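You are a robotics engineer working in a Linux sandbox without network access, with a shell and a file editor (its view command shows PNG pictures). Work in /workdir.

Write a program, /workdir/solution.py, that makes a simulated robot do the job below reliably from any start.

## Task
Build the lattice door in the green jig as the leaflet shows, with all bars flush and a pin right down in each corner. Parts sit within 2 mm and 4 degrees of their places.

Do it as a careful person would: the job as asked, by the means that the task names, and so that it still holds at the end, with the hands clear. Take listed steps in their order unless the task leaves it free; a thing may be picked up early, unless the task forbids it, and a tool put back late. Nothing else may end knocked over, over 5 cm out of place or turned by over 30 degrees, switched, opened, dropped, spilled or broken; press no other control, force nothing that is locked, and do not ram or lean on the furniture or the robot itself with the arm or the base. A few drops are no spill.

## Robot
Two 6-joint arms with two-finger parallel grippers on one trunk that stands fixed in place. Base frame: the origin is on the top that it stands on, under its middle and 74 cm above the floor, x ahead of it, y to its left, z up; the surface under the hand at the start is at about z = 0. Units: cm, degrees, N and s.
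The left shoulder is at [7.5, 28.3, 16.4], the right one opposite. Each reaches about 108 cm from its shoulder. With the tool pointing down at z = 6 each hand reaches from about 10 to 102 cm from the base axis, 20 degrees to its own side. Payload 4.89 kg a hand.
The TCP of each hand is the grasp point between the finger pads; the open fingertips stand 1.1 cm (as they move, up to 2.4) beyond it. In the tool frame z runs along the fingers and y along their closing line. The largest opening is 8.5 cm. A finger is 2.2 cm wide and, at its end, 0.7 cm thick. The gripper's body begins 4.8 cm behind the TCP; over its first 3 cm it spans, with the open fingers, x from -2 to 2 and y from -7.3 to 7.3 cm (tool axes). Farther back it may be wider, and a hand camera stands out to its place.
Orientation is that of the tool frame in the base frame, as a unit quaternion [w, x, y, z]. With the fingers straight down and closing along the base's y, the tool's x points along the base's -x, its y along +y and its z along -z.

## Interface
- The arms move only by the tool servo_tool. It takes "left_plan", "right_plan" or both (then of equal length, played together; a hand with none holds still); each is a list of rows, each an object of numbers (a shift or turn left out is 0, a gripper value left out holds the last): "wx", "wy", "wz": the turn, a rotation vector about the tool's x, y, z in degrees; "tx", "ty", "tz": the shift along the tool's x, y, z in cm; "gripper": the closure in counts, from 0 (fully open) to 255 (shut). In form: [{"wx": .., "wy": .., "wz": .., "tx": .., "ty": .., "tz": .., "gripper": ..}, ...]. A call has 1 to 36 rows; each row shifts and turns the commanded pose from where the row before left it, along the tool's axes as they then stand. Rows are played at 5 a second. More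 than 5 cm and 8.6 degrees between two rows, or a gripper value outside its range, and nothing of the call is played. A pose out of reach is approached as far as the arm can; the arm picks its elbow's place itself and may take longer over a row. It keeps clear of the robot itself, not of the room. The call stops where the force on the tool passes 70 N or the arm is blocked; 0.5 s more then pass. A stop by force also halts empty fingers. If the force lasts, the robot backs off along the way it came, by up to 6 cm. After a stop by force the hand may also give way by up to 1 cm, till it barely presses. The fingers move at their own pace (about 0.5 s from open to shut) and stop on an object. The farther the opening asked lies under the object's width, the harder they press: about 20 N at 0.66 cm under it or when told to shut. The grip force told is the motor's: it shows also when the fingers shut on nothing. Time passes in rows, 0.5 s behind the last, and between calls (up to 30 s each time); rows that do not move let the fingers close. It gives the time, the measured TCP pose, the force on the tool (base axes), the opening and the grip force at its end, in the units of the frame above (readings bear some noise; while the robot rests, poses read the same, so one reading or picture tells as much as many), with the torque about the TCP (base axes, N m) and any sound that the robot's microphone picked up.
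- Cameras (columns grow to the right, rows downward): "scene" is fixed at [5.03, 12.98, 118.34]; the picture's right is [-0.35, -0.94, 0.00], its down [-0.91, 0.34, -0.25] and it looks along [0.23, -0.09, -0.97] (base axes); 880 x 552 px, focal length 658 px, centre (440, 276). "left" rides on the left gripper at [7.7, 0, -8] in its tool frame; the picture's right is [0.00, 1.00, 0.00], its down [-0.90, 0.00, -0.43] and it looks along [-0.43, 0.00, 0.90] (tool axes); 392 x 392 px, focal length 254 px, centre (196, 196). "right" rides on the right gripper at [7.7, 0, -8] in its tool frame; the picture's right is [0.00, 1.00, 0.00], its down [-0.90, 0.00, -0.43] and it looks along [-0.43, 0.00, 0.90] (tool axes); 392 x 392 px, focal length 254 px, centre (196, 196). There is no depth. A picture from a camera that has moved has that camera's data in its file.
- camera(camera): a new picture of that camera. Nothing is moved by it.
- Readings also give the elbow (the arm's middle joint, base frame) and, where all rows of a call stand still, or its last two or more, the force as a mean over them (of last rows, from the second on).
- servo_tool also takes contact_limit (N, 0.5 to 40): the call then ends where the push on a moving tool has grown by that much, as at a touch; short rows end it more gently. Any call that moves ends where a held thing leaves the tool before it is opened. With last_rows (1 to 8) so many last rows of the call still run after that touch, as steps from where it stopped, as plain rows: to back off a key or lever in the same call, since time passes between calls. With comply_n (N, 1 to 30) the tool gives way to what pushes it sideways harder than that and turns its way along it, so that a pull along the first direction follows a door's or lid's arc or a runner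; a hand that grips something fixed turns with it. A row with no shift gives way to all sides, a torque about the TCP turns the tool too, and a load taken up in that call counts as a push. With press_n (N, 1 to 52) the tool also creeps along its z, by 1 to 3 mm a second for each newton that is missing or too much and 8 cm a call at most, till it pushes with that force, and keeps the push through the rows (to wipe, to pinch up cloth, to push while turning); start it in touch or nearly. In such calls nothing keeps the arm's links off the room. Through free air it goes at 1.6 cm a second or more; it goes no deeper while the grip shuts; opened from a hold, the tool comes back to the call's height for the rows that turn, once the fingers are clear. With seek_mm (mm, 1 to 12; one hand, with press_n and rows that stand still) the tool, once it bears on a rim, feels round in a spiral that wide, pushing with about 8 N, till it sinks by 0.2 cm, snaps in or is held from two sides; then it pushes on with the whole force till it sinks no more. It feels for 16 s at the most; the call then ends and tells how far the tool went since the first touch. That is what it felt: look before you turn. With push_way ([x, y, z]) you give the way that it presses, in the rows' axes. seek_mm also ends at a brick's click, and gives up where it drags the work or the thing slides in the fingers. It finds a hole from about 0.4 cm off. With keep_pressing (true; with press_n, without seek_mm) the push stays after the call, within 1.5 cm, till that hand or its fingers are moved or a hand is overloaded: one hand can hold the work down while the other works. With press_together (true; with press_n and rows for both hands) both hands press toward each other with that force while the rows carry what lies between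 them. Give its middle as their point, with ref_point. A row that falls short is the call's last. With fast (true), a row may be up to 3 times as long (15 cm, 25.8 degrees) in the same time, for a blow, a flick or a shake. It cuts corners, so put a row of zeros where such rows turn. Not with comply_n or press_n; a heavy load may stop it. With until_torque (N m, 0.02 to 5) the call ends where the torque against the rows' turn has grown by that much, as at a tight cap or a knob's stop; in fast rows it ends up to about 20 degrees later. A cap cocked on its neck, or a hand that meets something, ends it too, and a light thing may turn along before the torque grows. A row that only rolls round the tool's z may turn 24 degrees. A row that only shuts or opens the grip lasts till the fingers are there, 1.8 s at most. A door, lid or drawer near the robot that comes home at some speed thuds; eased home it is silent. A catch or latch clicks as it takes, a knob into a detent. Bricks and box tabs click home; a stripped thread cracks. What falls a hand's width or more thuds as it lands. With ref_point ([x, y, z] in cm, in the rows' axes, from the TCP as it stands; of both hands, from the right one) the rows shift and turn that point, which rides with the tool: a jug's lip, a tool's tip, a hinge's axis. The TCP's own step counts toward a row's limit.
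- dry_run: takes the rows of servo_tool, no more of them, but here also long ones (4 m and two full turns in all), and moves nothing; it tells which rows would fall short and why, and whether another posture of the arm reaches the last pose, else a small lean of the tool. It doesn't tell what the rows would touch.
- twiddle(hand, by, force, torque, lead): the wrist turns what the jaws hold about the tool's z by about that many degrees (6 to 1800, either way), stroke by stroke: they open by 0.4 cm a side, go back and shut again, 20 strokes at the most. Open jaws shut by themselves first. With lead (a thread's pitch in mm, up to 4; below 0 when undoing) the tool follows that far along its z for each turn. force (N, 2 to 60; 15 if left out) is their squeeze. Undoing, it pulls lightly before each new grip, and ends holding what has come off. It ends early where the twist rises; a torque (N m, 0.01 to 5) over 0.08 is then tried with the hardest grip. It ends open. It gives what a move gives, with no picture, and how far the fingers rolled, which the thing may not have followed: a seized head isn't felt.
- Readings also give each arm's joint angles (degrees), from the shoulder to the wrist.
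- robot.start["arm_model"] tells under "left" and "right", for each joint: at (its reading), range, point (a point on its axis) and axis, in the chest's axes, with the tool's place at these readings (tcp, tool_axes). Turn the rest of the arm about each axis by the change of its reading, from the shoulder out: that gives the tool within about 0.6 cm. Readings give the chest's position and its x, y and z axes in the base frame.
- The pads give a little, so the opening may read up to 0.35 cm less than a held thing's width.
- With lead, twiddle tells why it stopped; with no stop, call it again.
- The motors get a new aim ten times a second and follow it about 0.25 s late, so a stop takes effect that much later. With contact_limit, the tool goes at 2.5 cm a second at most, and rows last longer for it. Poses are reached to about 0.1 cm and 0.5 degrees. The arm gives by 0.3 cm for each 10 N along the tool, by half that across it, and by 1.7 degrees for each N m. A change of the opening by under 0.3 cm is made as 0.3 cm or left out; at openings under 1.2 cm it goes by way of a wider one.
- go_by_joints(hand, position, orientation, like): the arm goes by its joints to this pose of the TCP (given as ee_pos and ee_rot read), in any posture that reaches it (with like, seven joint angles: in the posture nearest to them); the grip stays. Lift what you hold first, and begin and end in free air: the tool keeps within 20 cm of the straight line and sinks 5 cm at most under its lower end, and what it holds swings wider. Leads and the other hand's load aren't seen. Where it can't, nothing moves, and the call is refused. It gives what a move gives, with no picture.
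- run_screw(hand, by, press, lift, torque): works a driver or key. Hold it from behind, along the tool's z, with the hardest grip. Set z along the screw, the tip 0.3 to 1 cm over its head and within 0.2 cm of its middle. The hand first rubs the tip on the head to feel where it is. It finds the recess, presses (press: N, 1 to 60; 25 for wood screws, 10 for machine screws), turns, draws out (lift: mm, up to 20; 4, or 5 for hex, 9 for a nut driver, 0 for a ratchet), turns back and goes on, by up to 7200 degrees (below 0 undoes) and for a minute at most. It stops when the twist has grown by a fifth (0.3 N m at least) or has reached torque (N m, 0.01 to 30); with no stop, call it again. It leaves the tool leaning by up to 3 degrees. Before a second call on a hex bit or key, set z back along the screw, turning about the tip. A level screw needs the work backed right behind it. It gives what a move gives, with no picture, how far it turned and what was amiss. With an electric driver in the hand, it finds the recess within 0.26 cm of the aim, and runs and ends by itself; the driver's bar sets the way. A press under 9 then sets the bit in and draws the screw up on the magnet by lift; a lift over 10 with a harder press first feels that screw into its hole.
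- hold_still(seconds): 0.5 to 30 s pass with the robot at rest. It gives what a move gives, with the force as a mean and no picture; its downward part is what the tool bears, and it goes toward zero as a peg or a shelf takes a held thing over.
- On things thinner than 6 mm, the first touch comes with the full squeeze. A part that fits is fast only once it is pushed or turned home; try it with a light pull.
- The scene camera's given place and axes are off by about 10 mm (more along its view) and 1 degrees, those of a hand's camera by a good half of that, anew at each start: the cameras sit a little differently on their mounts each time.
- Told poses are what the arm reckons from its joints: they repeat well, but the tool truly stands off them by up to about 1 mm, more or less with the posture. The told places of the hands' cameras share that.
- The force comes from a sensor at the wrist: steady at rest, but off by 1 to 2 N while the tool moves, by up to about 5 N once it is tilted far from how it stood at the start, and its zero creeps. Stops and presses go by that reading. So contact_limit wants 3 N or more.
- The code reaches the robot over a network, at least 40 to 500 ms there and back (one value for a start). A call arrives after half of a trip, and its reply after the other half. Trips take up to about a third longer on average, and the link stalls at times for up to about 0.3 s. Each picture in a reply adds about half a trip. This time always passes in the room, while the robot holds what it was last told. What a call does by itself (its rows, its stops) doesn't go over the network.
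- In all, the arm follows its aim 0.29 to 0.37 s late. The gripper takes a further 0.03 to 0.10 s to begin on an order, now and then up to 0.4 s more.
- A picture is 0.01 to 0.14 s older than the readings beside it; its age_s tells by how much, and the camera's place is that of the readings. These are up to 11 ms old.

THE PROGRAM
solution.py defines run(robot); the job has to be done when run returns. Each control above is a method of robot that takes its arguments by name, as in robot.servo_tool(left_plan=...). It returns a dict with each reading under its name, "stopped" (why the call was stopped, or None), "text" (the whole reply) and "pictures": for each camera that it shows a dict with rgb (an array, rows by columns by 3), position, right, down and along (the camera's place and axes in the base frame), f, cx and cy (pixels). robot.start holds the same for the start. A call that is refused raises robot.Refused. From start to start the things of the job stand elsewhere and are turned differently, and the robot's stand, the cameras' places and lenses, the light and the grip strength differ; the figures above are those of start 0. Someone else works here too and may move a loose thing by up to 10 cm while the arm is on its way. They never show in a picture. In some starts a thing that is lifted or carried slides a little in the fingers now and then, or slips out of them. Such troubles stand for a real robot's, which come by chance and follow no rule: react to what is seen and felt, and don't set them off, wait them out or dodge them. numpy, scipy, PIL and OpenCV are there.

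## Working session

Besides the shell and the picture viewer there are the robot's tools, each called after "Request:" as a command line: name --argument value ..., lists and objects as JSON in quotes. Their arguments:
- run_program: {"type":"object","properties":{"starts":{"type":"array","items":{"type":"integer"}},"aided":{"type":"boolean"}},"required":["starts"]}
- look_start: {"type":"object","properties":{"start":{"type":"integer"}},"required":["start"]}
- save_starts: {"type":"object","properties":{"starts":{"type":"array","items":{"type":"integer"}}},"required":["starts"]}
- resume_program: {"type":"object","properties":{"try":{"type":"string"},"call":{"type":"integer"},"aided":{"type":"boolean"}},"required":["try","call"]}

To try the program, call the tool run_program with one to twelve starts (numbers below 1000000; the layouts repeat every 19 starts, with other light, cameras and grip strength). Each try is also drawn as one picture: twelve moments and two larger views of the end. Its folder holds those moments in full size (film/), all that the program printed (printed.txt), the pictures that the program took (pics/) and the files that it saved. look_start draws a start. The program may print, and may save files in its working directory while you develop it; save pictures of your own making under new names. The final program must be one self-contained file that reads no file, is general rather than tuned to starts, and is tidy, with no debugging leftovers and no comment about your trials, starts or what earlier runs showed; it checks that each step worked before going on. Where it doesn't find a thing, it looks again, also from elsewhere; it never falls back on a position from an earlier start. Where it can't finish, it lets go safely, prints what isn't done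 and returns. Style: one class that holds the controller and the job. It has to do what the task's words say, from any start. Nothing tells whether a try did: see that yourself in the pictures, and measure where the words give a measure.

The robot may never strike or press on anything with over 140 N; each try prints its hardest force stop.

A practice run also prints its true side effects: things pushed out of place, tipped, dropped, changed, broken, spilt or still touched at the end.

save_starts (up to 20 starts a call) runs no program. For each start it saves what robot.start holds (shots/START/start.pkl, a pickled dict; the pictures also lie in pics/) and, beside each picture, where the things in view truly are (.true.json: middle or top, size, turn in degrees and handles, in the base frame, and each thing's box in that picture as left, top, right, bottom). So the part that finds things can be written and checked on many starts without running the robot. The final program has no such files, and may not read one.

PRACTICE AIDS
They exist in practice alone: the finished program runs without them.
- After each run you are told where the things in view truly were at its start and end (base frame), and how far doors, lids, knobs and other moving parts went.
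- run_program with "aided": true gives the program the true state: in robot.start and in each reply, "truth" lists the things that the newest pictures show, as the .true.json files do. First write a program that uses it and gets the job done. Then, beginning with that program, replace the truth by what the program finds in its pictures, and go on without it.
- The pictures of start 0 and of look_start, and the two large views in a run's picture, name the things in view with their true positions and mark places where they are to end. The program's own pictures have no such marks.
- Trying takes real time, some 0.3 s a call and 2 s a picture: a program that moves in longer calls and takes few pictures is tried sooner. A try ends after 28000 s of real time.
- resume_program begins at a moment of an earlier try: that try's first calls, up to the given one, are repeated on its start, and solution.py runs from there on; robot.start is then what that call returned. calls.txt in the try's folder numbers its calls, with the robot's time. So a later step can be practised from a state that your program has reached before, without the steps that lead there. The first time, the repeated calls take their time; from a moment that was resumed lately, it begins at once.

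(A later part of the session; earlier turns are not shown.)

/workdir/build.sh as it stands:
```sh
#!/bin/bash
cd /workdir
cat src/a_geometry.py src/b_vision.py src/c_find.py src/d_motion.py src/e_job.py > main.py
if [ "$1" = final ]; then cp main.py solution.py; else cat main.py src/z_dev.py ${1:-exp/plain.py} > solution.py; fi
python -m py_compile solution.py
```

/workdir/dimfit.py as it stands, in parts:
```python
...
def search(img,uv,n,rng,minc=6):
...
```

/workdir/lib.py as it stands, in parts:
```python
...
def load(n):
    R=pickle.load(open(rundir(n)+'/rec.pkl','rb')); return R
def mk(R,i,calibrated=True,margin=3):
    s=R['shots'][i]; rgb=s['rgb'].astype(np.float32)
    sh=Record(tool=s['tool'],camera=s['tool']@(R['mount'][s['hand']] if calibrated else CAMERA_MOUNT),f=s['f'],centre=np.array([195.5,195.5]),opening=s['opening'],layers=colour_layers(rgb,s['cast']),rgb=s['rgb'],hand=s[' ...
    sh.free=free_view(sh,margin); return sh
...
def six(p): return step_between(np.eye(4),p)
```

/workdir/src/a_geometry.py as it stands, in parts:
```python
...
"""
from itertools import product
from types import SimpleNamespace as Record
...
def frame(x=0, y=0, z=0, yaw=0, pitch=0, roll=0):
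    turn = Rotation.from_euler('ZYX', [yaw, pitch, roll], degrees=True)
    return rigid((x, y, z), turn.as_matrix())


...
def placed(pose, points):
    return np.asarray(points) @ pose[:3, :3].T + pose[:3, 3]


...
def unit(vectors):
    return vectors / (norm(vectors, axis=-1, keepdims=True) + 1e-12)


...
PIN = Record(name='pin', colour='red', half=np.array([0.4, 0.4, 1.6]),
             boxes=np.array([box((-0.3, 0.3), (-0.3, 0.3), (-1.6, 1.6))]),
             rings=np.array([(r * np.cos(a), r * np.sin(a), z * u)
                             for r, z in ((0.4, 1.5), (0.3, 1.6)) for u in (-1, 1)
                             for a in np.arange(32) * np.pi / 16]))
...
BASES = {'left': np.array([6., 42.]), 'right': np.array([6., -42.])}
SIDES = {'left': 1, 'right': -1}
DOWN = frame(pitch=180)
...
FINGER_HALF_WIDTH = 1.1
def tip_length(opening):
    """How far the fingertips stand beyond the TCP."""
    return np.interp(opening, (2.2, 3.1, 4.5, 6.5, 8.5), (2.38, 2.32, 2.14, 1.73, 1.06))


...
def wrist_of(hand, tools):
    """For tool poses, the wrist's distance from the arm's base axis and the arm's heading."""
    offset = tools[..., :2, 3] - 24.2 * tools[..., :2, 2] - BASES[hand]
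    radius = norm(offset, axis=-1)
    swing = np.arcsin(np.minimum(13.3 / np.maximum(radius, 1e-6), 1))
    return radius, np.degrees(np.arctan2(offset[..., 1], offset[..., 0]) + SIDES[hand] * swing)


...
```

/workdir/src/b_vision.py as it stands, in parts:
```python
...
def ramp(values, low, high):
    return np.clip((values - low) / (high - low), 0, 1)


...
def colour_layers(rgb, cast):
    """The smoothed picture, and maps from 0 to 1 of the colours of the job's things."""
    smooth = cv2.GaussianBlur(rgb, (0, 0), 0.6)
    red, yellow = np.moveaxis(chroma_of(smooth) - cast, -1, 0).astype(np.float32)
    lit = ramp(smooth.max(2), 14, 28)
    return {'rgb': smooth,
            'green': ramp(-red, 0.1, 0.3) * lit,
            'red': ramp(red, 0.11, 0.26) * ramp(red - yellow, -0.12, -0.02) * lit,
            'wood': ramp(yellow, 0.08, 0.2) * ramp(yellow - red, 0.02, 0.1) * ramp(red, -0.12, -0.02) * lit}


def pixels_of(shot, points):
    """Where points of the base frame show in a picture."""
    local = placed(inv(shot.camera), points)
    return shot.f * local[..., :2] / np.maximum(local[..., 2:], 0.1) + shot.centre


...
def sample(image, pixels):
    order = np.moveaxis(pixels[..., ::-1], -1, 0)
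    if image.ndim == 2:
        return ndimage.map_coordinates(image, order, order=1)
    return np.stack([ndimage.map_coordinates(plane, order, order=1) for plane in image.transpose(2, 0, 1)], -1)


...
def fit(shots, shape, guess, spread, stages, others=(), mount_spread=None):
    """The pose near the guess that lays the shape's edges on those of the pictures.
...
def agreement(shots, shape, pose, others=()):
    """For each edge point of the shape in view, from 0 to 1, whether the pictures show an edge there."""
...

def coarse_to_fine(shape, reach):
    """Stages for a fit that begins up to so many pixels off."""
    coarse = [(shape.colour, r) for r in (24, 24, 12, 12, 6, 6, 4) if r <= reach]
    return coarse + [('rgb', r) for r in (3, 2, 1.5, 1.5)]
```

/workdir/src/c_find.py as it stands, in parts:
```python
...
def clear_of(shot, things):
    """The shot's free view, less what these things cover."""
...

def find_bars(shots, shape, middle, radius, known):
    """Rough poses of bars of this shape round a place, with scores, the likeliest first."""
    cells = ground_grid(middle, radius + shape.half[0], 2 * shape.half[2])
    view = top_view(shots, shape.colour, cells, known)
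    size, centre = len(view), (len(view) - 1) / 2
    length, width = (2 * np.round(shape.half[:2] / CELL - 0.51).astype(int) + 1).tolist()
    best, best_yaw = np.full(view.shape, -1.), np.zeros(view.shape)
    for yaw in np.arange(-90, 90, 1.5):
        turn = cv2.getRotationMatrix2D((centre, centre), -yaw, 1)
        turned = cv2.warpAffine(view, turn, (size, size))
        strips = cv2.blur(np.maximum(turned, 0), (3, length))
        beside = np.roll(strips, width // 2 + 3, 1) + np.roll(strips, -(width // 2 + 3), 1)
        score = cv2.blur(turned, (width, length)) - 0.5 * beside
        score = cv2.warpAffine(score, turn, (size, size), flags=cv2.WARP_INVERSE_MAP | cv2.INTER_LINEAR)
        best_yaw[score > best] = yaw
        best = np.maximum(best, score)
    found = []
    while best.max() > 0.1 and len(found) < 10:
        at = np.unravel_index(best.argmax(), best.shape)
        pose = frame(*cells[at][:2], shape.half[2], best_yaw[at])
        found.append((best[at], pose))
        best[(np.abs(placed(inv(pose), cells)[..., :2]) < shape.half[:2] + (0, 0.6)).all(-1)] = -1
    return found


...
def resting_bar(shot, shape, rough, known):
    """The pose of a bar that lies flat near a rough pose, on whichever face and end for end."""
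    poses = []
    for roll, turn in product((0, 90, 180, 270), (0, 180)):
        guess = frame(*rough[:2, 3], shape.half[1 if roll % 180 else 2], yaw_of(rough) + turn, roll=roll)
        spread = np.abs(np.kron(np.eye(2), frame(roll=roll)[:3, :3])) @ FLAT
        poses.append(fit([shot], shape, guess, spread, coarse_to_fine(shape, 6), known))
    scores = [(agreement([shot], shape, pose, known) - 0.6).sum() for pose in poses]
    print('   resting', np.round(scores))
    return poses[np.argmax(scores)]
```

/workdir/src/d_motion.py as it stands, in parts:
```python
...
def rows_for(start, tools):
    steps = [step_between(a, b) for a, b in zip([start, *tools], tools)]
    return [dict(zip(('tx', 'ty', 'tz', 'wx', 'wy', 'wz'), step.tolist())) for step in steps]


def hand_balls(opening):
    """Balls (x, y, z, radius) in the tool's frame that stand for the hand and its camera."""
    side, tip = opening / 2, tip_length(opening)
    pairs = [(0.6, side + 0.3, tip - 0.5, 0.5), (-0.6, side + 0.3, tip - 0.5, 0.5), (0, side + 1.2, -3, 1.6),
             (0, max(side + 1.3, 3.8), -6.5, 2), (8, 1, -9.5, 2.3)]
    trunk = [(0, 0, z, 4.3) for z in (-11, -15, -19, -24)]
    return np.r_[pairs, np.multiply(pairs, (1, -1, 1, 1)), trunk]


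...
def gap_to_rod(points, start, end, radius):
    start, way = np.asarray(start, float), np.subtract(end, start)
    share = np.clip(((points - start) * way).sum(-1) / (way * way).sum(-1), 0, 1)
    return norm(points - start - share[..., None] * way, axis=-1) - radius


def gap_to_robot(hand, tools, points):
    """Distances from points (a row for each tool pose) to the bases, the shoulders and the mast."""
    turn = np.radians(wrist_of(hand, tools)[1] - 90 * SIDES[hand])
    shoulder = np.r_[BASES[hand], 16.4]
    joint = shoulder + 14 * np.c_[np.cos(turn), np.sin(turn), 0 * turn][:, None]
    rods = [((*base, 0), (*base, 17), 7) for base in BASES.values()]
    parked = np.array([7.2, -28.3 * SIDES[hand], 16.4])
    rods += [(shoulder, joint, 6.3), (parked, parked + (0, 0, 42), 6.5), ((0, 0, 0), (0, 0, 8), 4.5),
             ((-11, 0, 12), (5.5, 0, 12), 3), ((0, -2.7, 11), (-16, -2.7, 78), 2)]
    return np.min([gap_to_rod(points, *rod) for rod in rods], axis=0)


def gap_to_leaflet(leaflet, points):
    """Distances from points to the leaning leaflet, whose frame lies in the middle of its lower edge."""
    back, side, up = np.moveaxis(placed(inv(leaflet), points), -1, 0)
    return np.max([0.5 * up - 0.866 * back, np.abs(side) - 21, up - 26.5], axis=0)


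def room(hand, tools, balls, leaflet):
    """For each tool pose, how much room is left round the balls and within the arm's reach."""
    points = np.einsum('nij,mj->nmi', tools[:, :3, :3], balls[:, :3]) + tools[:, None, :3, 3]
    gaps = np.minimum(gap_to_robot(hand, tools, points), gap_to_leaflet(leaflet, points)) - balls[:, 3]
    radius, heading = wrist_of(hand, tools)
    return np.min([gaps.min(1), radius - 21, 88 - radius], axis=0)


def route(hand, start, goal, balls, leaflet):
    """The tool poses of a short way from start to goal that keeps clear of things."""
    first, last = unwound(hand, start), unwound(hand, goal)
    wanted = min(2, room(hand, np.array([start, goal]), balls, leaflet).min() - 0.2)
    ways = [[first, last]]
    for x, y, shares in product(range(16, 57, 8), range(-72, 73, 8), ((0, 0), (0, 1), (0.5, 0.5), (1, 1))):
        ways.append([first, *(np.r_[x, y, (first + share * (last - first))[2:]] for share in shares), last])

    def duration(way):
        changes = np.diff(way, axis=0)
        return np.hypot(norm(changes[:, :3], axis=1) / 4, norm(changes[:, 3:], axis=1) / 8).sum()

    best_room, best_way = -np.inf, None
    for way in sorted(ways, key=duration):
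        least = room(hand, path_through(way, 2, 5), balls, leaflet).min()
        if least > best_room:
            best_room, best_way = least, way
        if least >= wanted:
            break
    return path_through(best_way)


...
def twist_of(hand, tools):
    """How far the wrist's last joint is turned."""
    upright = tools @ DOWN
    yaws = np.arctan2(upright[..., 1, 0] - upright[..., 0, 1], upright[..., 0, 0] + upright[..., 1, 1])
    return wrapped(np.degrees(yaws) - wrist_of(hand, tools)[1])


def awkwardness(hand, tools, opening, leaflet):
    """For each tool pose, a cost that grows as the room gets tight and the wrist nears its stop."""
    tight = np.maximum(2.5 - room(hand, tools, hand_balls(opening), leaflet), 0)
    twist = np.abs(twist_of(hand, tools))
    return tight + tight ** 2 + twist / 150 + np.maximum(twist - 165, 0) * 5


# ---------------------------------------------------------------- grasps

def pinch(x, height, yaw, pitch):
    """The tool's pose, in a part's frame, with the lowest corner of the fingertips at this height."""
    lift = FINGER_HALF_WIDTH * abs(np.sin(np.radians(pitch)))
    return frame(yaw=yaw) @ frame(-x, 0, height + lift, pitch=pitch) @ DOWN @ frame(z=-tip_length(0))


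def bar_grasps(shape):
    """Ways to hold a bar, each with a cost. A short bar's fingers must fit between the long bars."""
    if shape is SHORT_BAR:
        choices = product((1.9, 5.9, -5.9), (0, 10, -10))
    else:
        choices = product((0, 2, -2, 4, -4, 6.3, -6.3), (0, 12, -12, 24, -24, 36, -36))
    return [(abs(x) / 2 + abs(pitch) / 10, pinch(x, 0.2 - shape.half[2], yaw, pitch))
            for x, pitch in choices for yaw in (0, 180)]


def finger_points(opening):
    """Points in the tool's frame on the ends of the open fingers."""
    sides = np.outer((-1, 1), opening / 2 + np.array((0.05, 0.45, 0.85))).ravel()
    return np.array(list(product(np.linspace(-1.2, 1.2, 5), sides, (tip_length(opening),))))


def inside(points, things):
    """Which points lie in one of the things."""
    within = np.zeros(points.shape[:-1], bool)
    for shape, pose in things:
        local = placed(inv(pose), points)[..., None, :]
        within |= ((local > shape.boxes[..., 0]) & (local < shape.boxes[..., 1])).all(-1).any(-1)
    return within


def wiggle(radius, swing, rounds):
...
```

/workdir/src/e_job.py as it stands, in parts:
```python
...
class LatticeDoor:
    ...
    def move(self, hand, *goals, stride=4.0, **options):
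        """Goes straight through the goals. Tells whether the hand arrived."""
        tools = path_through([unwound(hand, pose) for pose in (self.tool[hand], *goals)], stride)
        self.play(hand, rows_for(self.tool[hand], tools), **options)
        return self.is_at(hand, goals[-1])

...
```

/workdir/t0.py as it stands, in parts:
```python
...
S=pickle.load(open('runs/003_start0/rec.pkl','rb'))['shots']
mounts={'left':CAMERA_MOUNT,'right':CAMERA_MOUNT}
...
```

View /workdir/view/m.png

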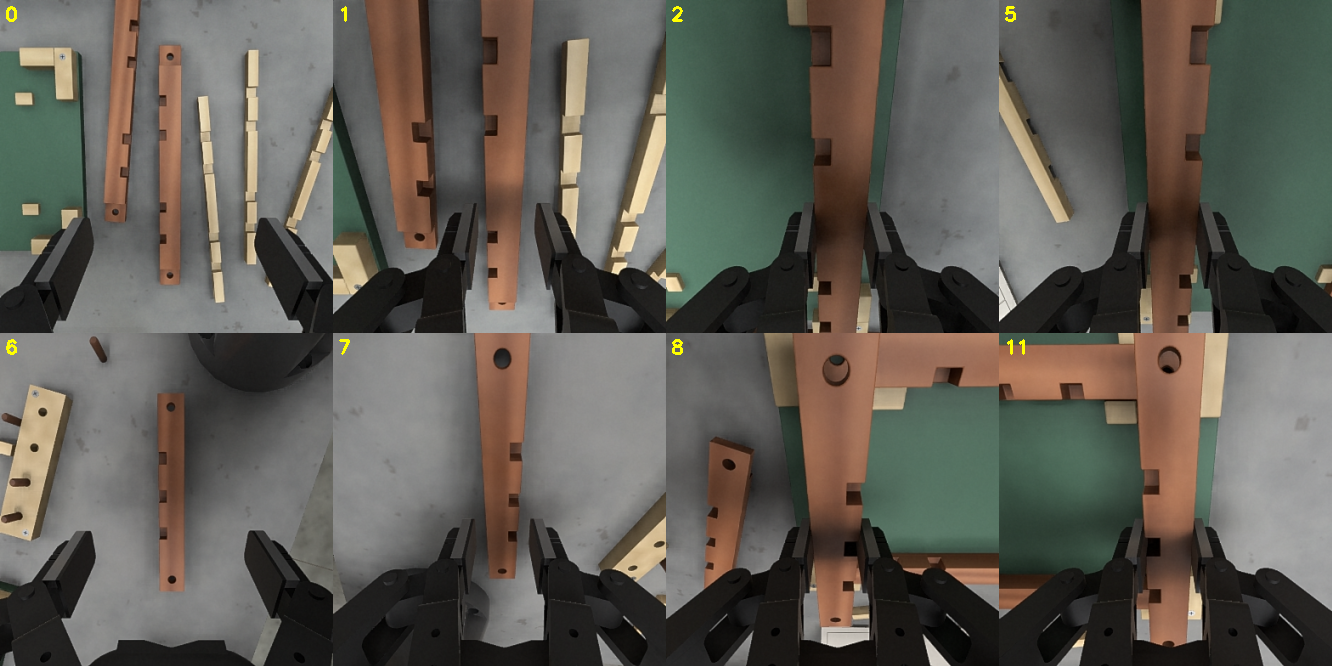

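```bash
cd /workdir && grep -h "out of reach" runs/00[78]_start0/printed.txt | cut -c90-420; tail -3 runs/008_start0/calls.txt; ls runs/008_start0; grep -h "short" runs/006_start0/printed.txt | cut -c1-260 | sed 's/[0-9.-]\+/N/g' | sort | uniq -c | sort -rn | head -20
```

```text
/0.1  right hand out of reach, approached as far as the arm can: row 6 (row 6: the arm would meet the other arm; short by 2.4 cm and 2.0 degrees)
 -0.04, 0.0] w=3.35/0.0  left hand out of reach, approached as far as the arm can: row 4 (row 4: the arm would meet the robot's body; short by 0.7 cm and 0.0 degrees)
134 244.0 s servo_tool
135 247.2 s servo_tool
136 248.4 s servo_tool
calls.txt
film
film.png
pics
printed.txt
rec.pkl
solution.py
state_11.pkl
state_20.pkl
state_30.pkl
state_37.pkl
state_48.pkl
state_55.pkl
state_65.pkl
state_72.pkl
      1 mast N [N, N, N] [N, N, N, N] F [N, N, N] None T [N, N, N] w N N None ["right hand out of reach, approached as far as the arm can: row N (row N: the arm would meet the robot's body; short by N cm and N deg
```

```bash
cd /workdir && cat > exp/e2.py <<'E'

def experiment(job):
    import re
    r = job.robot.r; h = 'right'
    job.move(h, frame(40, -42, 14) @ DOWN, opening=1.8)
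    out = []
    def probe(z, lean, az, spin, extra={}):
        R = frame(yaw=az) @ frame(pitch=lean) @ frame(yaw=spin if lean else spin - az) @ DOWN
        tools = [frame(6 + d, -42, z) @ R @ frame(z=-2.38) for d in [34, 30] + list(range(28, 6, -1))]
        if abs(spin) > 100 and lean: pass
        rows = rows_for(job.tool[h], tools)
        rows[0].update(extra)
        try: t = r.dry_run(right_plan=rows)['text']
        except Exception as e: t = 'REF ' + str(e)
        m = re.search(r'row (\d+): ([^;]*); short by ([\d.]+) cm and ([\d.]+)', t)
        if m:
            k = int(m.group(1)); d = ([34, 30] + list(range(28, 6, -1)))[k - 1]
            print(z, lean, az, spin, extra, 'limit', d + float(m.group(3)), m.group(2), m.group(4))
        else: print(z, lean, az, spin, t[:200])
        out.append((z, lean, az, spin, t))
    probe(0.2, 0, 0, 0); print(out[-1][-1])
    probe(2.4, 50, 0, 0); probe(2.4, 50, 0, 0, {'gripper': 0}); probe(2.4, 50, 0, 0, {'gripper': 255})
    for z in (0.2, 2.4, 6, 12, 20):
        for spin in (0, -90, 90, 135): probe(z, 0, 0, spin)
    for z in (0.7, 2.6, 7):
        for lean in (12, 24, 36, 50):
            for az in (-90, -45, 0, 45, 90): probe(z, lean, az, 0)
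    for lean in (12, 24, 36):
        for az in (-90, -45, 45, 90): probe(1, lean, az, 180)
    for lean in (50, 60, 70):
        for az in (-30, 0, 30):
            for spin in (0, 90): probe(2.6, lean, az, spin)
    pickle.dump(out, open('probe.pkl', 'wb'))
E
./build.sh exp/e2.py
```

```text
(no output)
```

Request:
resume_program --try "007_start0" --call 64

```text
start 0: the program ran to its end; ended at 114 s after 115 calls; force stops 0; side effects: none; picture: runs/009_start0/film.png
truly, at the start (base frame, cm): long frame stile middle [28.6, 32.2, 0.9], turned 175.0 degrees; short frame rail middle [40.6, -14.2, 0.9], turned -22.0 degrees; long frame stile middle [37.0, 38.0, 0.9], turned 0.0 degrees; short frame rail middle [9.5, -22.0, 0.9], turned 107.0 degrees; long lattice bar middle [41.1, 43.2, 0.6], turned -174.0 degrees; long lattice bar middle [35.8, 48.1, 0.6], turned 2.0 degrees; long lattice bar middle [39.5, 55.0, 0.6], turned -16.0 degrees; short lattice bar middle [34.7, -21.8, 0.6], turned 1.0 degrees; short lattice bar middle [39.5, -26.2, 0.6], turned 6.0 degrees; short lattice bar middle [35.0, -39.6, 0.6], turned 104.0 degrees; short lattice bar middle [54.5, 6.6, 0.6], turned 101.0 degrees; corner pin middle [24.0, -15.6, 2.0], turned -90.0 degrees; corner pin middle [24.0, -19.2, 2.0], turned -90.0 degrees; corner pin middle [26.3, -24.8, 1.6], turned 102.0 degrees; corner pin middle [20.1, -33.5, 1.6], turned -59.0 degrees; leaflet middle [70.5, 15.0, 13.3], turned -90.0 degrees
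truly, at the end (base frame, cm): long frame stile middle [28.6, 32.2, 0.9], turned 175.0 degrees; short frame rail middle [40.6, -14.2, 0.9], turned -22.0 degrees; long frame stile middle [37.0, 38.0, 0.9], turned 0.0 degrees; short frame rail middle [9.5, -22.0, 0.9], turned 107.0 degrees; long lattice bar middle [41.1, 43.2, 0.6], turned -174.0 degrees; long lattice bar middle [35.8, 48.1, 0.6], turned 2.0 degrees; long lattice bar middle [39.5, 55.0, 0.6], turned -16.0 degrees; short lattice bar middle [34.7, -21.8, 0.6], turned 1.0 degrees; short lattice bar middle [39.5, -26.2, 0.6], turned 6.0 degrees; short lattice bar middle [35.0, -39.6, 0.6], turned 104.0 degrees; short lattice bar middle [54.5, 6.6, 0.6], turned 101.0 degrees; corner pin middle [24.0, -15.6, 2.0], turned -90.0 degrees; corner pin middle [24.0, -19.2, 2.0], turned -90.0 degrees; corner pin middle [26.3, -24.8, 1.6], turned 102.0 degrees
dy 0.0
7 36 45 0 {} limit 11.6 the arm would meet the robot's body 0.0
7 36 90 0 {} limit 16.4 the arm would meet the robot's body 0.0
7 50 -90 0 {} limit 19.9 the arm would meet the robot's body 0.0
7 50 -45 0 {} limit 11.5 the arm would meet the robot's body 0.0
7 50 0 0 {} limit 10.8 the arm would meet the robot's body 0.0
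7 50 45 0 {} limit 11.3 the arm would meet the robot's body 0.0
7 50 90 0 {} limit 12.3 the arm would meet the robot's body 0.0
1 12 -90 180 {} limit 22.8 the arm would meet the robot's body 0.0
1 12 -45 180 {} limit 21.1 joint 6 at its end (1 is at the shoulder) 0.0
1 12 45 180 {} limit 20.1 the arm would meet the robot's body 0.0
1 12 90 180 {} limit 24.8 the arm would meet the robot's body 0.0
1 24 -90 180 {} limit 20.1 the arm would meet the robot's body 0.0
1 24 -45 180 {} limit 21.9 joint 6 at its end (1 is at the shoulder) 0.0
1 24 45 180 {} limit 15.5 the arm would meet the robot's body 0.0
1 24 90 180 {} limit 23.9 the arm would meet the robot's body 0.0
1 36 -90 180 {} limit 19.5 the arm would meet the robot's body 0.0
1 36 -45 180 {} limit 23.0 joint 6 at its end (1 is at the shoulder) 0.0
1 36 45 180 {} limit 10.6 the arm would meet the robot's body 0.0
1 36 90 180 {} limit 22.0 the arm would meet the robot's body 0.0
2.6 50 -30 0 {} limit 11.8 the arm would meet the robot's body 0.0
2.6 50 -30 90 {} limit 11.8 the arm would meet the robot's body 0.0
2.6 50 0 0 {} limit 11.0 the arm would meet the robot's body 0.0
2.6 50 0 90 {} limit 11.4 the arm would meet the robot's body 0.0
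2.6 50 30 0 {} limit 11.4 the arm would meet the robot's body 0.0
2.6 50 30 90 {} limit 11.5 the arm would meet the robot's body 0.0
2.6 60 -30 0 {} limit 11.5 the arm would meet the robot's body 0.0
2.6 60 -30 90 {} limit 11.5 the arm would meet the robot's body 0.0
2.6 60 0 0 {} limit 11.0 the arm would meet the robot's body 0.0
2.6 60 0 90 {} limit 11.1 the arm would meet the robot's body 0.0
2.6 60 30 0 {} limit 11.2 the arm would meet the robot's body 0.0
2.6 60 30 90 {} limit 11.2 the arm would meet the robot's body 0.0
2.6 70 -30 0 {} limit 11.4 the arm would meet the robot's body 0.0
2.6 70 -30 90 {} limit 11.3 the arm would meet the robot's body 0.0
2.6 70 0 0 {} limit 10.7 the arm would meet the robot's body 0.0
2.6 70 0 90 {} limit 10.9 the arm would meet the robot's body 0.0
2.6 70 30 0 {} limit 11.0 the arm would meet the robot's body 0.0
2.6 70 30 90 {} limit 11.1 the arm would meet the robot's body 0.0
real 83.19183039665222 calls 1
```

```bash
cd /workdir && head -8 runs/009_start0/printed.txt | cut -c1-330; tail -n +9 runs/009_start0/printed.txt | head -78 | sed "s/the arm would meet the robot's body/B/; s/{} limit//; s/ 0.0$//" | paste - - - - -
```

```text
  #1 r[7]  t=99 p=[39.84, -41.86, 14.07] F=[0.2, -0.3, -0.4] T=[0.05, 0.03, 0.0] w=1.76/0.0  
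0.2 0 0 0 {} limit 25.1 the arm would meet the robot's body 0.0
right hand would fall short: row 7, 8, 9, 10, 11, 12, 13, 14, 15, 16, 17, 18, 19, 20, 21, 22, 23, 24 (row 7: the arm would meet the robot's body; short by 1.1 cm and 0.0 degrees; no clear posture reaches the last pose from here)
2.4 50 0 0 {} limit 10.9 the arm would meet the robot's body 0.0
2.4 50 0 0 {'gripper': 0} limit 10.9 the arm would meet the robot's body 0.0
2.4 50 0 0 {'gripper': 255} limit 10.9 the arm would meet the robot's body 0.0
0.2 0 0 0 {} limit 25.1 the arm would meet the robot's body 0.0
0.2 0 0 -90 {} limit 25.1 the arm would meet the robot's body 0.0
0.2 0 0 90  25.1 B	0.2 0 0 135  25.1 B	2.4 0 0 0  23.1 B	2.4 0 0 -90  23.1 B	2.4 0 0 90  23.1 B
2.4 0 0 135  23.2 B	6 0 0 0  19.8 B	6 0 0 -90  19.8 B	6 0 0 90  19.8 B	6 0 0 135  20.2 joint 6 at its end (1 is at the shoulder)
12 0 0 0  20.0 B	12 0 0 -90  20.3 B	12 0 0 90  20.3 B	12 0 0 135  20.2 joint 6 at its end (1 is at the shoulder)	20 0 0 0  20.3 B
20 0 0 -90  20.3 B	20 0 0 90  20.3 B	20 0 0 135  20.2 joint 6 at its end (1 is at the shoulder)	0.7 12 -90 0  23.1 B	0.7 12 -45 0  20.8 B
0.7 12 0 0  18.1 B	0.7 12 45 0  20.4 B	0.7 12 90 0  25.0 B	0.7 24 -90 0  21.3 B	0.7 24 -45 0  18.0 B
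0.7 24 0 0  12.6 B	0.7 24 45 0  15.8 B	0.7 24 90 0  24.0 B	0.7 36 -90 0  21.0 B	0.7 36 -45 0  14.9 B
0.7 36 0 0  9.8 B	0.7 36 45 0  10.9 B	0.7 36 90 0  22.1 B	0.7 50 -90 0  19.8 B	0.7 50 -45 0  10.2 B
0.7 50 0 0  8.8 B	0.7 50 45 0  9.1 B	0.7 50 90 0  18.1 B	2.6 12 -90 0  20.9 B	2.6 12 -45 0  20.8 B
2.6 12 0 0  16.1 B	2.6 12 45 0  18.6 B	2.6 12 90 0  23.6 B	2.6 24 -90 0  21.3 B	2.6 24 -45 0  18.0 B
2.6 24 0 0  12.9 B	2.6 24 45 0  14.1 B	2.6 24 90 0  23.0 B	2.6 36 -90 0  21.1 B	2.6 36 -45 0  15.1 B
2.6 36 0 0  11.1 B	2.6 36 45 0  11.8 B	2.6 36 90 0  21.2 B	2.6 50 -90 0  19.9 B	2.6 50 -45 0  11.9 B
2.6 50 0 0  11.0 B	2.6 50 45 0  11.6 B	2.6 50 90 0  17.0 B	7 12 -90 0  20.3 B	7 12 -45 0  19.9 B
7 12 0 0  15.9 B	7 12 45 0  16.5 B	7 12 90 0  17.5 B	7 24 -90 0  20.8 B	7 24 -45 0  17.0 B
7 24 0 0  12.6 B	7 24 45 0  12.8 B	7 24 90 0  18.2 B	7 36 -90 0  20.5 B	7 36 -45 0  13.5 B
7 36 0 0  11.0 B	7 36 45 0  11.6 B	7 36 90 0  16.4 B	7 50 -90 0  19.9 B	7 50 -45 0  11.5 B
7 50 0 0  10.8 B	7 50 45 0  11.3 B	7 50 90 0  12.3 B		
```

```bash
cd /workdir && python - <<'E'
s=open('src/d_motion.py').read()
a=s.index('def gap_to_robot'); b=s.index('def gap_to_leaflet')
s=s[:a]+'''def gap_to_stand(points):
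    """Distances from points to the arms' bases and the camera mast."""
    rods = [((*base, 0), (*base, 17), 7) for base in BASES.values()]
    rods += [((0, 0, 0), (0, 0, 8), 4.5), ((-11, 0, 12), (5.5, 0, 12), 3), ((0, -2.7, 11), (-16, -2.7, 78), 2)]
    return np.min([gap_to_rod(points, *rod) for rod in rods], axis=0)


def slack(hand, tools):
    """For each tool pose, how far the arm is from folding up, stretching out or meeting the parked one."""
    radius, heading = wrist_of(hand, tools)
    ahead = np.c_[np.cos(np.radians(heading)), np.sin(np.radians(heading))]
    tcp, fingers = tools[:, :3, 3], tools[:, :3, 2]
    wrist = tcp - 24.2 * fingers
    link = 10 * unit(np.c_[-fingers[:, 2], (fingers[:, :2] * ahead).sum(1)])
    span = norm(np.c_[np.sqrt(np.maximum(radius ** 2 - 13.3 ** 2, 0)), wrist[:, 2] - 16.4] - link, axis=1)
    shoulder = np.c_[BASES[hand] + 14 * SIDES[hand] * ahead[:, ::-1] * (1, -1), np.full(len(tools), 16.4)]
    axis = np.linspace(tcp, wrist, 5)
    mirror = np.array([1, -SIDES[hand], 1])
    return np.min([span - 15.6, 80 - span, gap_to_rod(shoulder, tcp, wrist, 15.3),
                   norm(tcp[:, :2] - BASES[hand], axis=1) - 12,
                   gap_to_rod(axis, mirror * (7.2, 28, 16), mirror * (7.2, 28, 58), 15).min(0),
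                   gap_to_rod(axis, mirror * (51, 33, 58), mirror * (51, 33, 82), 13).min(0)], axis=0)


'''+s[b:]
s=s.replace("""    start, way = np.asarray(start, float), np.subtract(end, start)
""","""    start, way = np.asarray(start), np.subtract(end, start)
""")
a=s.index('def room('); b=s.index('def route(')
s=s[:a]+'''def carried(tools, points):
    """Points of the tool's frame in the base frame, a row for each tool pose."""
    return np.einsum('nij,mj->nmi', tools[:, :3, :3], points[:, :3]) + tools[:, None, :3, 3]


def lowest(tools, balls):
    return (carried(tools, balls)[..., 2] - balls[:, 3]).min(1)


def room(hand, tools, balls, leaflet):
    """For each tool pose, how much room is left round the balls and within the arm's reach."""
    points = carried(tools, balls)
    gaps = np.minimum(gap_to_stand(points), gap_to_leaflet(leaflet, points)) - balls[:, 3]
    return np.minimum(gaps.min(1), slack(hand, tools) + 1)


'''+s[b:]
s=s.replace('''    pairs = [(0.6, side + 0.3, tip - 0.5, 0.5), (-0.6, side + 0.3, tip - 0.5, 0.5), (0, side + 1.2, -3, 1.6),
             (0, max(side + 1.3, 3.8), -6.5, 2), (8, 1, -9.5, 2.3)]
    trunk = [(0, 0, z, 4.3) for z in (-11, -15, -19, -24)]
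    return np.r_[pairs, np.multiply(pairs, (1, -1, 1, 1)), trunk]''','''    pairs = [(0.9, side + 0.3, tip - 0.2, 0.2), (-0.9, side + 0.3, tip - 0.2, 0.2), (0, side + 1.2, -3, 1.6),
             (0, max(side + 1.3, 3.8), -6.5, 2), (8, 1, -9.5, 2.3)]
    trunk = [(0, 0, z, 4.3) for z in (-11, -15, -19, -24)]
    return np.array([(x, u * y, z, radius) for x, y, z, radius in pairs for u in (-1, 1)] + trunk)''')
s=s.replace('''that stand for the hand and its camera."""''','''that stand for the hand; the first four are the fingertips."""''')
a=s.index('def awkwardness'); b=s.index('def finger_points')
s=s[:a]+'''def awkwardness(hand, tools, opening, leaflet):
    """For each tool pose, a cost that grows as the room gets tight and the wrist nears its stop."""
    balls = hand_balls(opening)
    tight = np.maximum(2 - room(hand, tools, balls, leaflet), 0) + np.maximum(4 - lowest(tools, balls[4:]), 0)
    twist = np.abs(twist_of(hand, tools))
    return tight + tight ** 2 + twist / 150 + np.maximum(twist - 165, 0) * 5


# ---------------------------------------------------------------- grasps

def pinch(x, height, yaw, pitch):
    """The tool's pose in a part's frame, with the fingertips at x toward the camera and at a height."""
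    return frame(yaw=yaw) @ frame(-x, 0, height, pitch=pitch) @ DOWN @ frame(z=-tip_length(0))


def corner_drop(pitch):
    return FINGER_HALF_WIDTH * abs(np.sin(np.radians(pitch)))


@cache
def bar_grasps(half_height, between_bars):
    """Costs of ways to hold a bar, and the ways. A short bar's fingers must fit between the long bars."""
    if between_bars:
        choices = product((1.9, 5.9, -1.9, -5.9), (0, 10, -10))
    else:
        choices = product((0, 2, -2, 4, -4, 6.3, -6.3), (0, 12, -12, 24, -24, 36, -36))
    ways = [(abs(x) / 2 + abs(pitch) / 10, pinch(x, 0.2 - half_height + corner_drop(pitch), yaw, pitch))
            for x, pitch in choices for yaw in (0, 180)]
    return tuple(map(np.array, zip(*ways)))


@cache
def pin_grasps():
    """Costs of ways to hold a pin by its upper end, and the ways."""
    choices = [(0, 0.45, pitch) for pitch in (0, 12, 24, 36, 48)]
    choices += [(0, 0.1, 48), (0, -0.1, 48), (0, -0.3, 48), (0.25, 0.3, 36), (0.5, 0.3, 48)]
    ways = [(pitch / 10 + 2 * x + 4 * (0.45 - height), pinch(-u * x, height, yaw, u * pitch))
            for x, height, pitch in choices for u in ((1, -1) if pitch else (1,)) for yaw in range(0, 360, 15)]
    return tuple(map(np.array, zip(*ways)))


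def equal_places(shape, place):
    """The poses of a part that fill its place equally well."""
    count = 24 if shape is PIN else 2 if shape.colour == 'wood' else 1
    return np.array([place @ frame(yaw=360 * k / count) for k in range(count)])


'''+s[b:]
open('src/d_motion.py','w').write(s)
s=open('src/a_geometry.py').read()
s=s.replace("from itertools import product","from functools import cache\nfrom itertools import product")
open('src/a_geometry.py','w').write(s)
s=open('src/b_vision.py').read()
s=s.replace("""    return {'rgb': smooth,
""","""    return {'rgb': smooth,
            'white': ramp(smooth.min(2), 0, 255) * ramp(-np.hypot(red, yellow), -0.2, -0.12),
""")
open('src/b_vision.py','w').write(s)
s=open('src/c_find.py').read()
s=s.replace("    print('   resting', np.round(scores))\n","")
s=s.replace('''def find_bars(''','''def find_leaflet(shots, jig):
    """The frame in the middle of the white leaflet's lower edge, beyond the jig; or None."""
    best, leaflet = 0.25, None
    for yaw in range(-16, 17, 2):
        cells = placed(frame(jig[0, 3], jig[1, 3], yaw=yaw), np.stack(np.broadcast_arrays(
            np.arange(13, 36, 0.5)[:, None], np.arange(-45, 45, 1.), 0.), -1))
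        votes, seen = np.zeros((2, len(cells) - 3, cells.shape[1]))
        for shot in shots:
            pixels = pixels_of(shot, cells)
            white, free = sample(shot.layers['white'], pixels), sample(shot.free, pixels)
            counted = free[3:] * free[:-3] * (white[:-3] > 0.15)
            votes += counted * (2 * ramp(white[3:] / (white[:-3] + 0.01), 1.05, 1.2) - 1)
            seen += counted
        score = ndimage.uniform_filter(votes / np.maximum(seen, 1), (3, 42), mode='constant')
        row, column = np.unravel_index(score.argmax(), score.shape)
        if score.max() > best:
            best, leaflet = score.max(), frame(*cells[row + 1, column, :2], yaw=yaw)
    return leaflet


def find_bars(''')
s+='''

def pin_pose(middle, axis):
    """A pin's pose with its z along the axis, pointing up, and its y level."""
    x, y, z = unit(axis) * np.copysign(1, axis[2])
    return frame(*middle, np.degrees(np.arctan2(y, x)), np.degrees(np.arccos(min(z, 1))))


def resting_pin(shots, rough, known):
    """The pose of a pin near a rough pose, from views of different sides; or None."""
    steps = np.arange(-3, 3.01, 0.12)
    voxels = np.stack(np.meshgrid(steps, steps, steps[4:] + 2.6, indexing='ij'), -1) + (*rough[:2, 3], 0)
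    red = np.min([sample(shot.layers['red'] * clear_of(shot, known), pixels_of(shot, voxels))
                  for shot in shots], axis=0)
    labels, count = ndimage.label(red > 0.4)
    clouds = [voxels[labels == label] for label in np.flatnonzero(np.bincount(labels.ravel()) > 200) if label]
    if not clouds:
        return None
    cloud = min(clouds, key=lambda points: norm(points.mean(0)[:2] - rough[:2, 3]))
    middle = cloud.mean(0)
    axis = np.linalg.svd(cloud - middle, full_matrices=False)[2][0]
    stages = coarse_to_fine(PIN, 6)
    poses = [fit(shots, PIN, frame(*middle[:2], z), (0.5, 0.5, 0.1, 0.3, 0.3, 0.01), stages, known)
             for z in (1.6, 2, 2.8, 4.6)]
    for guess in (pin_pose(middle, axis), pin_pose(middle, axis * (1, 1, 0.01))):
        pose = fit(shots, PIN, guess, (0.5, 0.5, 0.5, 15, 15, 0.01), stages, known)
        poses.append(pin_pose(pose[:3, 3], pose[:3, 2]))
    scores = [score_of(shots, PIN, pose, known) for pose in poses]
    print('   pin hyp', np.round(scores, 2), len(cloud))
    return poses[np.argmax(np.add(scores, (0.08, 0.08, 0.08, 0.08, 0, 0)))]
'''
open('src/c_find.py','w').write(s)
s=open('src/b_vision.py').read()
s=s.replace('''def coarse_to_fine''','''def score_of(shots, shape, pose, others=()):
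    """The share of the shape's edges in view that the pictures bear out."""
    found = agreement(shots, shape, pose, others)
    return found.sum() / max(len(found), 40)


def coarse_to_fine''')
open('src/b_vision.py','w').write(s)
E
./build.sh; python -c "
exec(open('lib.py').read())
R=load(7)
for idx in ([0],[0,1,2],[0,1,2,7,8,9,10,11,12,13],[14,15,16,21,22,23,24,25]):
  sh=[mk(R,i) for i in idx]; t=time.time(); l=find_leaflet(sh,R['jig']['left']); print(None if l is None else six(l),time.time()-t)
import pickle,re
out=pickle.load(open('runs/009_start0/probe.pkl','rb')); res=[]
for z,lean,az,spin,t in out:
    m=re.search(r'row (\d+): ([^;]*); short by ([\d.]+) cm',t)
    if 'joint 6' in t: continue
    d=([34,30]+list(range(28,6,-1)))[int(m.group(1))-1]+float(m.group(3))
    Rr=frame(yaw=az)@frame(pitch=lean)@frame(yaw=spin if lean else spin-az)@DOWN
    res.append(round(float(slack('right',(frame(6+d,-42,z)@Rr@frame(z=-2.38))[None])[0]),1))
print(res)
exec(open('t0.py').read().split('from montage')[1].split('\n',1)[1].replace('Record(tool','Record(hand=s[\"hand\"],tool'))
mounts['right']=R['mount']['right']
for r in (frame(24.2,-15.2),frame(24,-19),frame(26,-25)):
  for idx in ((55,56),(56,57),(57,58),(56,58)):
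    t=time.time(); p=resting_pin([mk(S[i]) for i in idx],r,[]); print(None if p is None else six(p),time.time()-t)
"
```

```text
None 0.021661996841430664
None 0.06360101699829102
[60.958 16.04   0.     0.     0.     0.   ] 0.11369943618774414
[60.958 16.04   0.     0.     0.     0.   ] 0.10203242301940918
[-0.3, 0.7, 0.7, 0.7, -0.3, -0.3, -0.3, -0.3, -0.2, -0.2, -0.2, -0.1, -0.6, -0.6, -0.6, -0.3, 0.1, 0.1, 1.2, 1.2, 1.2, -0.2, 1.2, -0.2, -0.2, -0.3, 0.3, 2.4, -0.0, -0.2, -0.5, 0.5, 1.6, -0.8, -0.3, -0.5, 0.6, -0.4, -1.4, -1.5, -0.3, -0.5, 2.7, -0.3, -0.1, -0.2, -0.4, 1.7, 0.2, -0.1, -0.2, -0.3, 0.6, 0.5, 0.8, -0.3, -0.7, 0.1, 0.8, 1.0, -0.2, -2.0, 1.0, -1.1, 0.2, -0.6, -2.4, -1.1, -1.2, 0.3, 0.1, -3.0, -3.0, -0.3, 0.6, -0.1, -3.6, -3.2, 0.6, 0.7, 0.4, -0.2, -0.2, -0.3, -1.2, -0.2, -0.4, -1.1, -0.4, -0.5, 1.4, 1.4, 0.8, 1.2, 1.0, 1.1, 1.3, 1.3, 1.1, 1.2, 1.0, 1.0, 1.4, 1.3, 0.9, 1.1, 1.0, 1.1]
   pin hyp [0.71 0.8  0.75 0.35 0.7  0.42] 1085
[ 23.979 -15.636   1.94   -0.014  -0.044  -0.   ] 0.2561831474304199
   pin hyp [0.7  0.79 0.7  0.3  0.79 0.34] 1050
[ 23.971 -15.617   1.953  -0.001  -0.008  -0.   ] 0.18777966499328613
   pin hyp [0.58 0.66 0.76 0.26 0.79 0.4 ] 514
[ 23.976 -15.565   2.999   0.01    0.014   0.   ] 0.27882909774780273
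   pin hyp [0.68 0.75 0.75 0.38 0.73 0.41] 563
[ 23.979 -15.626   2.008  -0.013  -0.033  -0.   ] 0.2783772945404053
   pin hyp [0.79 0.85 0.71 0.34 0.87 0.19] 929
[ 23.981 -19.233   1.912  -0.032  -0.019  -0.   ] 0.18314027786254883
   pin hyp [0.78 0.86 0.77 0.36 0.77 0.19] 904
[ 23.987 -19.188   1.908   0.007  -0.109  -0.   ] 0.1817166805267334
   pin hyp [0.73 0.78 0.64 0.34 0.78 0.35] 710
[ 23.969 -19.204   1.926  -0.004  -0.014  -0.   ] 0.2679593563079834
   pin hyp [0.77 0.9  0.69 0.36 0.88 0.5 ] 666
[ 23.984 -19.196   1.945  -0.059  -0.032  -0.   ] 0.24409770965576172
   pin hyp [0.83 0.74 0.59 0.18 0.94 0.27] 1172
[ 26.296 -24.861   1.481  -1.718   1.366 103.019] 0.24078774452209473
   pin hyp [0.8  0.69 0.56 0.14 0.82 0.25] 1042
[ 26.276 -24.8     1.51   -0.029   0.018  -0.   ] 0.22293639183044434
   pin hyp [0.83 0.7  0.62 0.24 0.83 0.31] 883
[ 26.266 -24.798   1.518   0.      0.052  -0.   ] 0.2509589195251465
   pin hyp [0.86 0.76 0.52 0.31 0.85 0.15] 1312
[ 26.272 -24.798   1.528  -0.024   0.097  -0.   ] 0.2493894100189209
```

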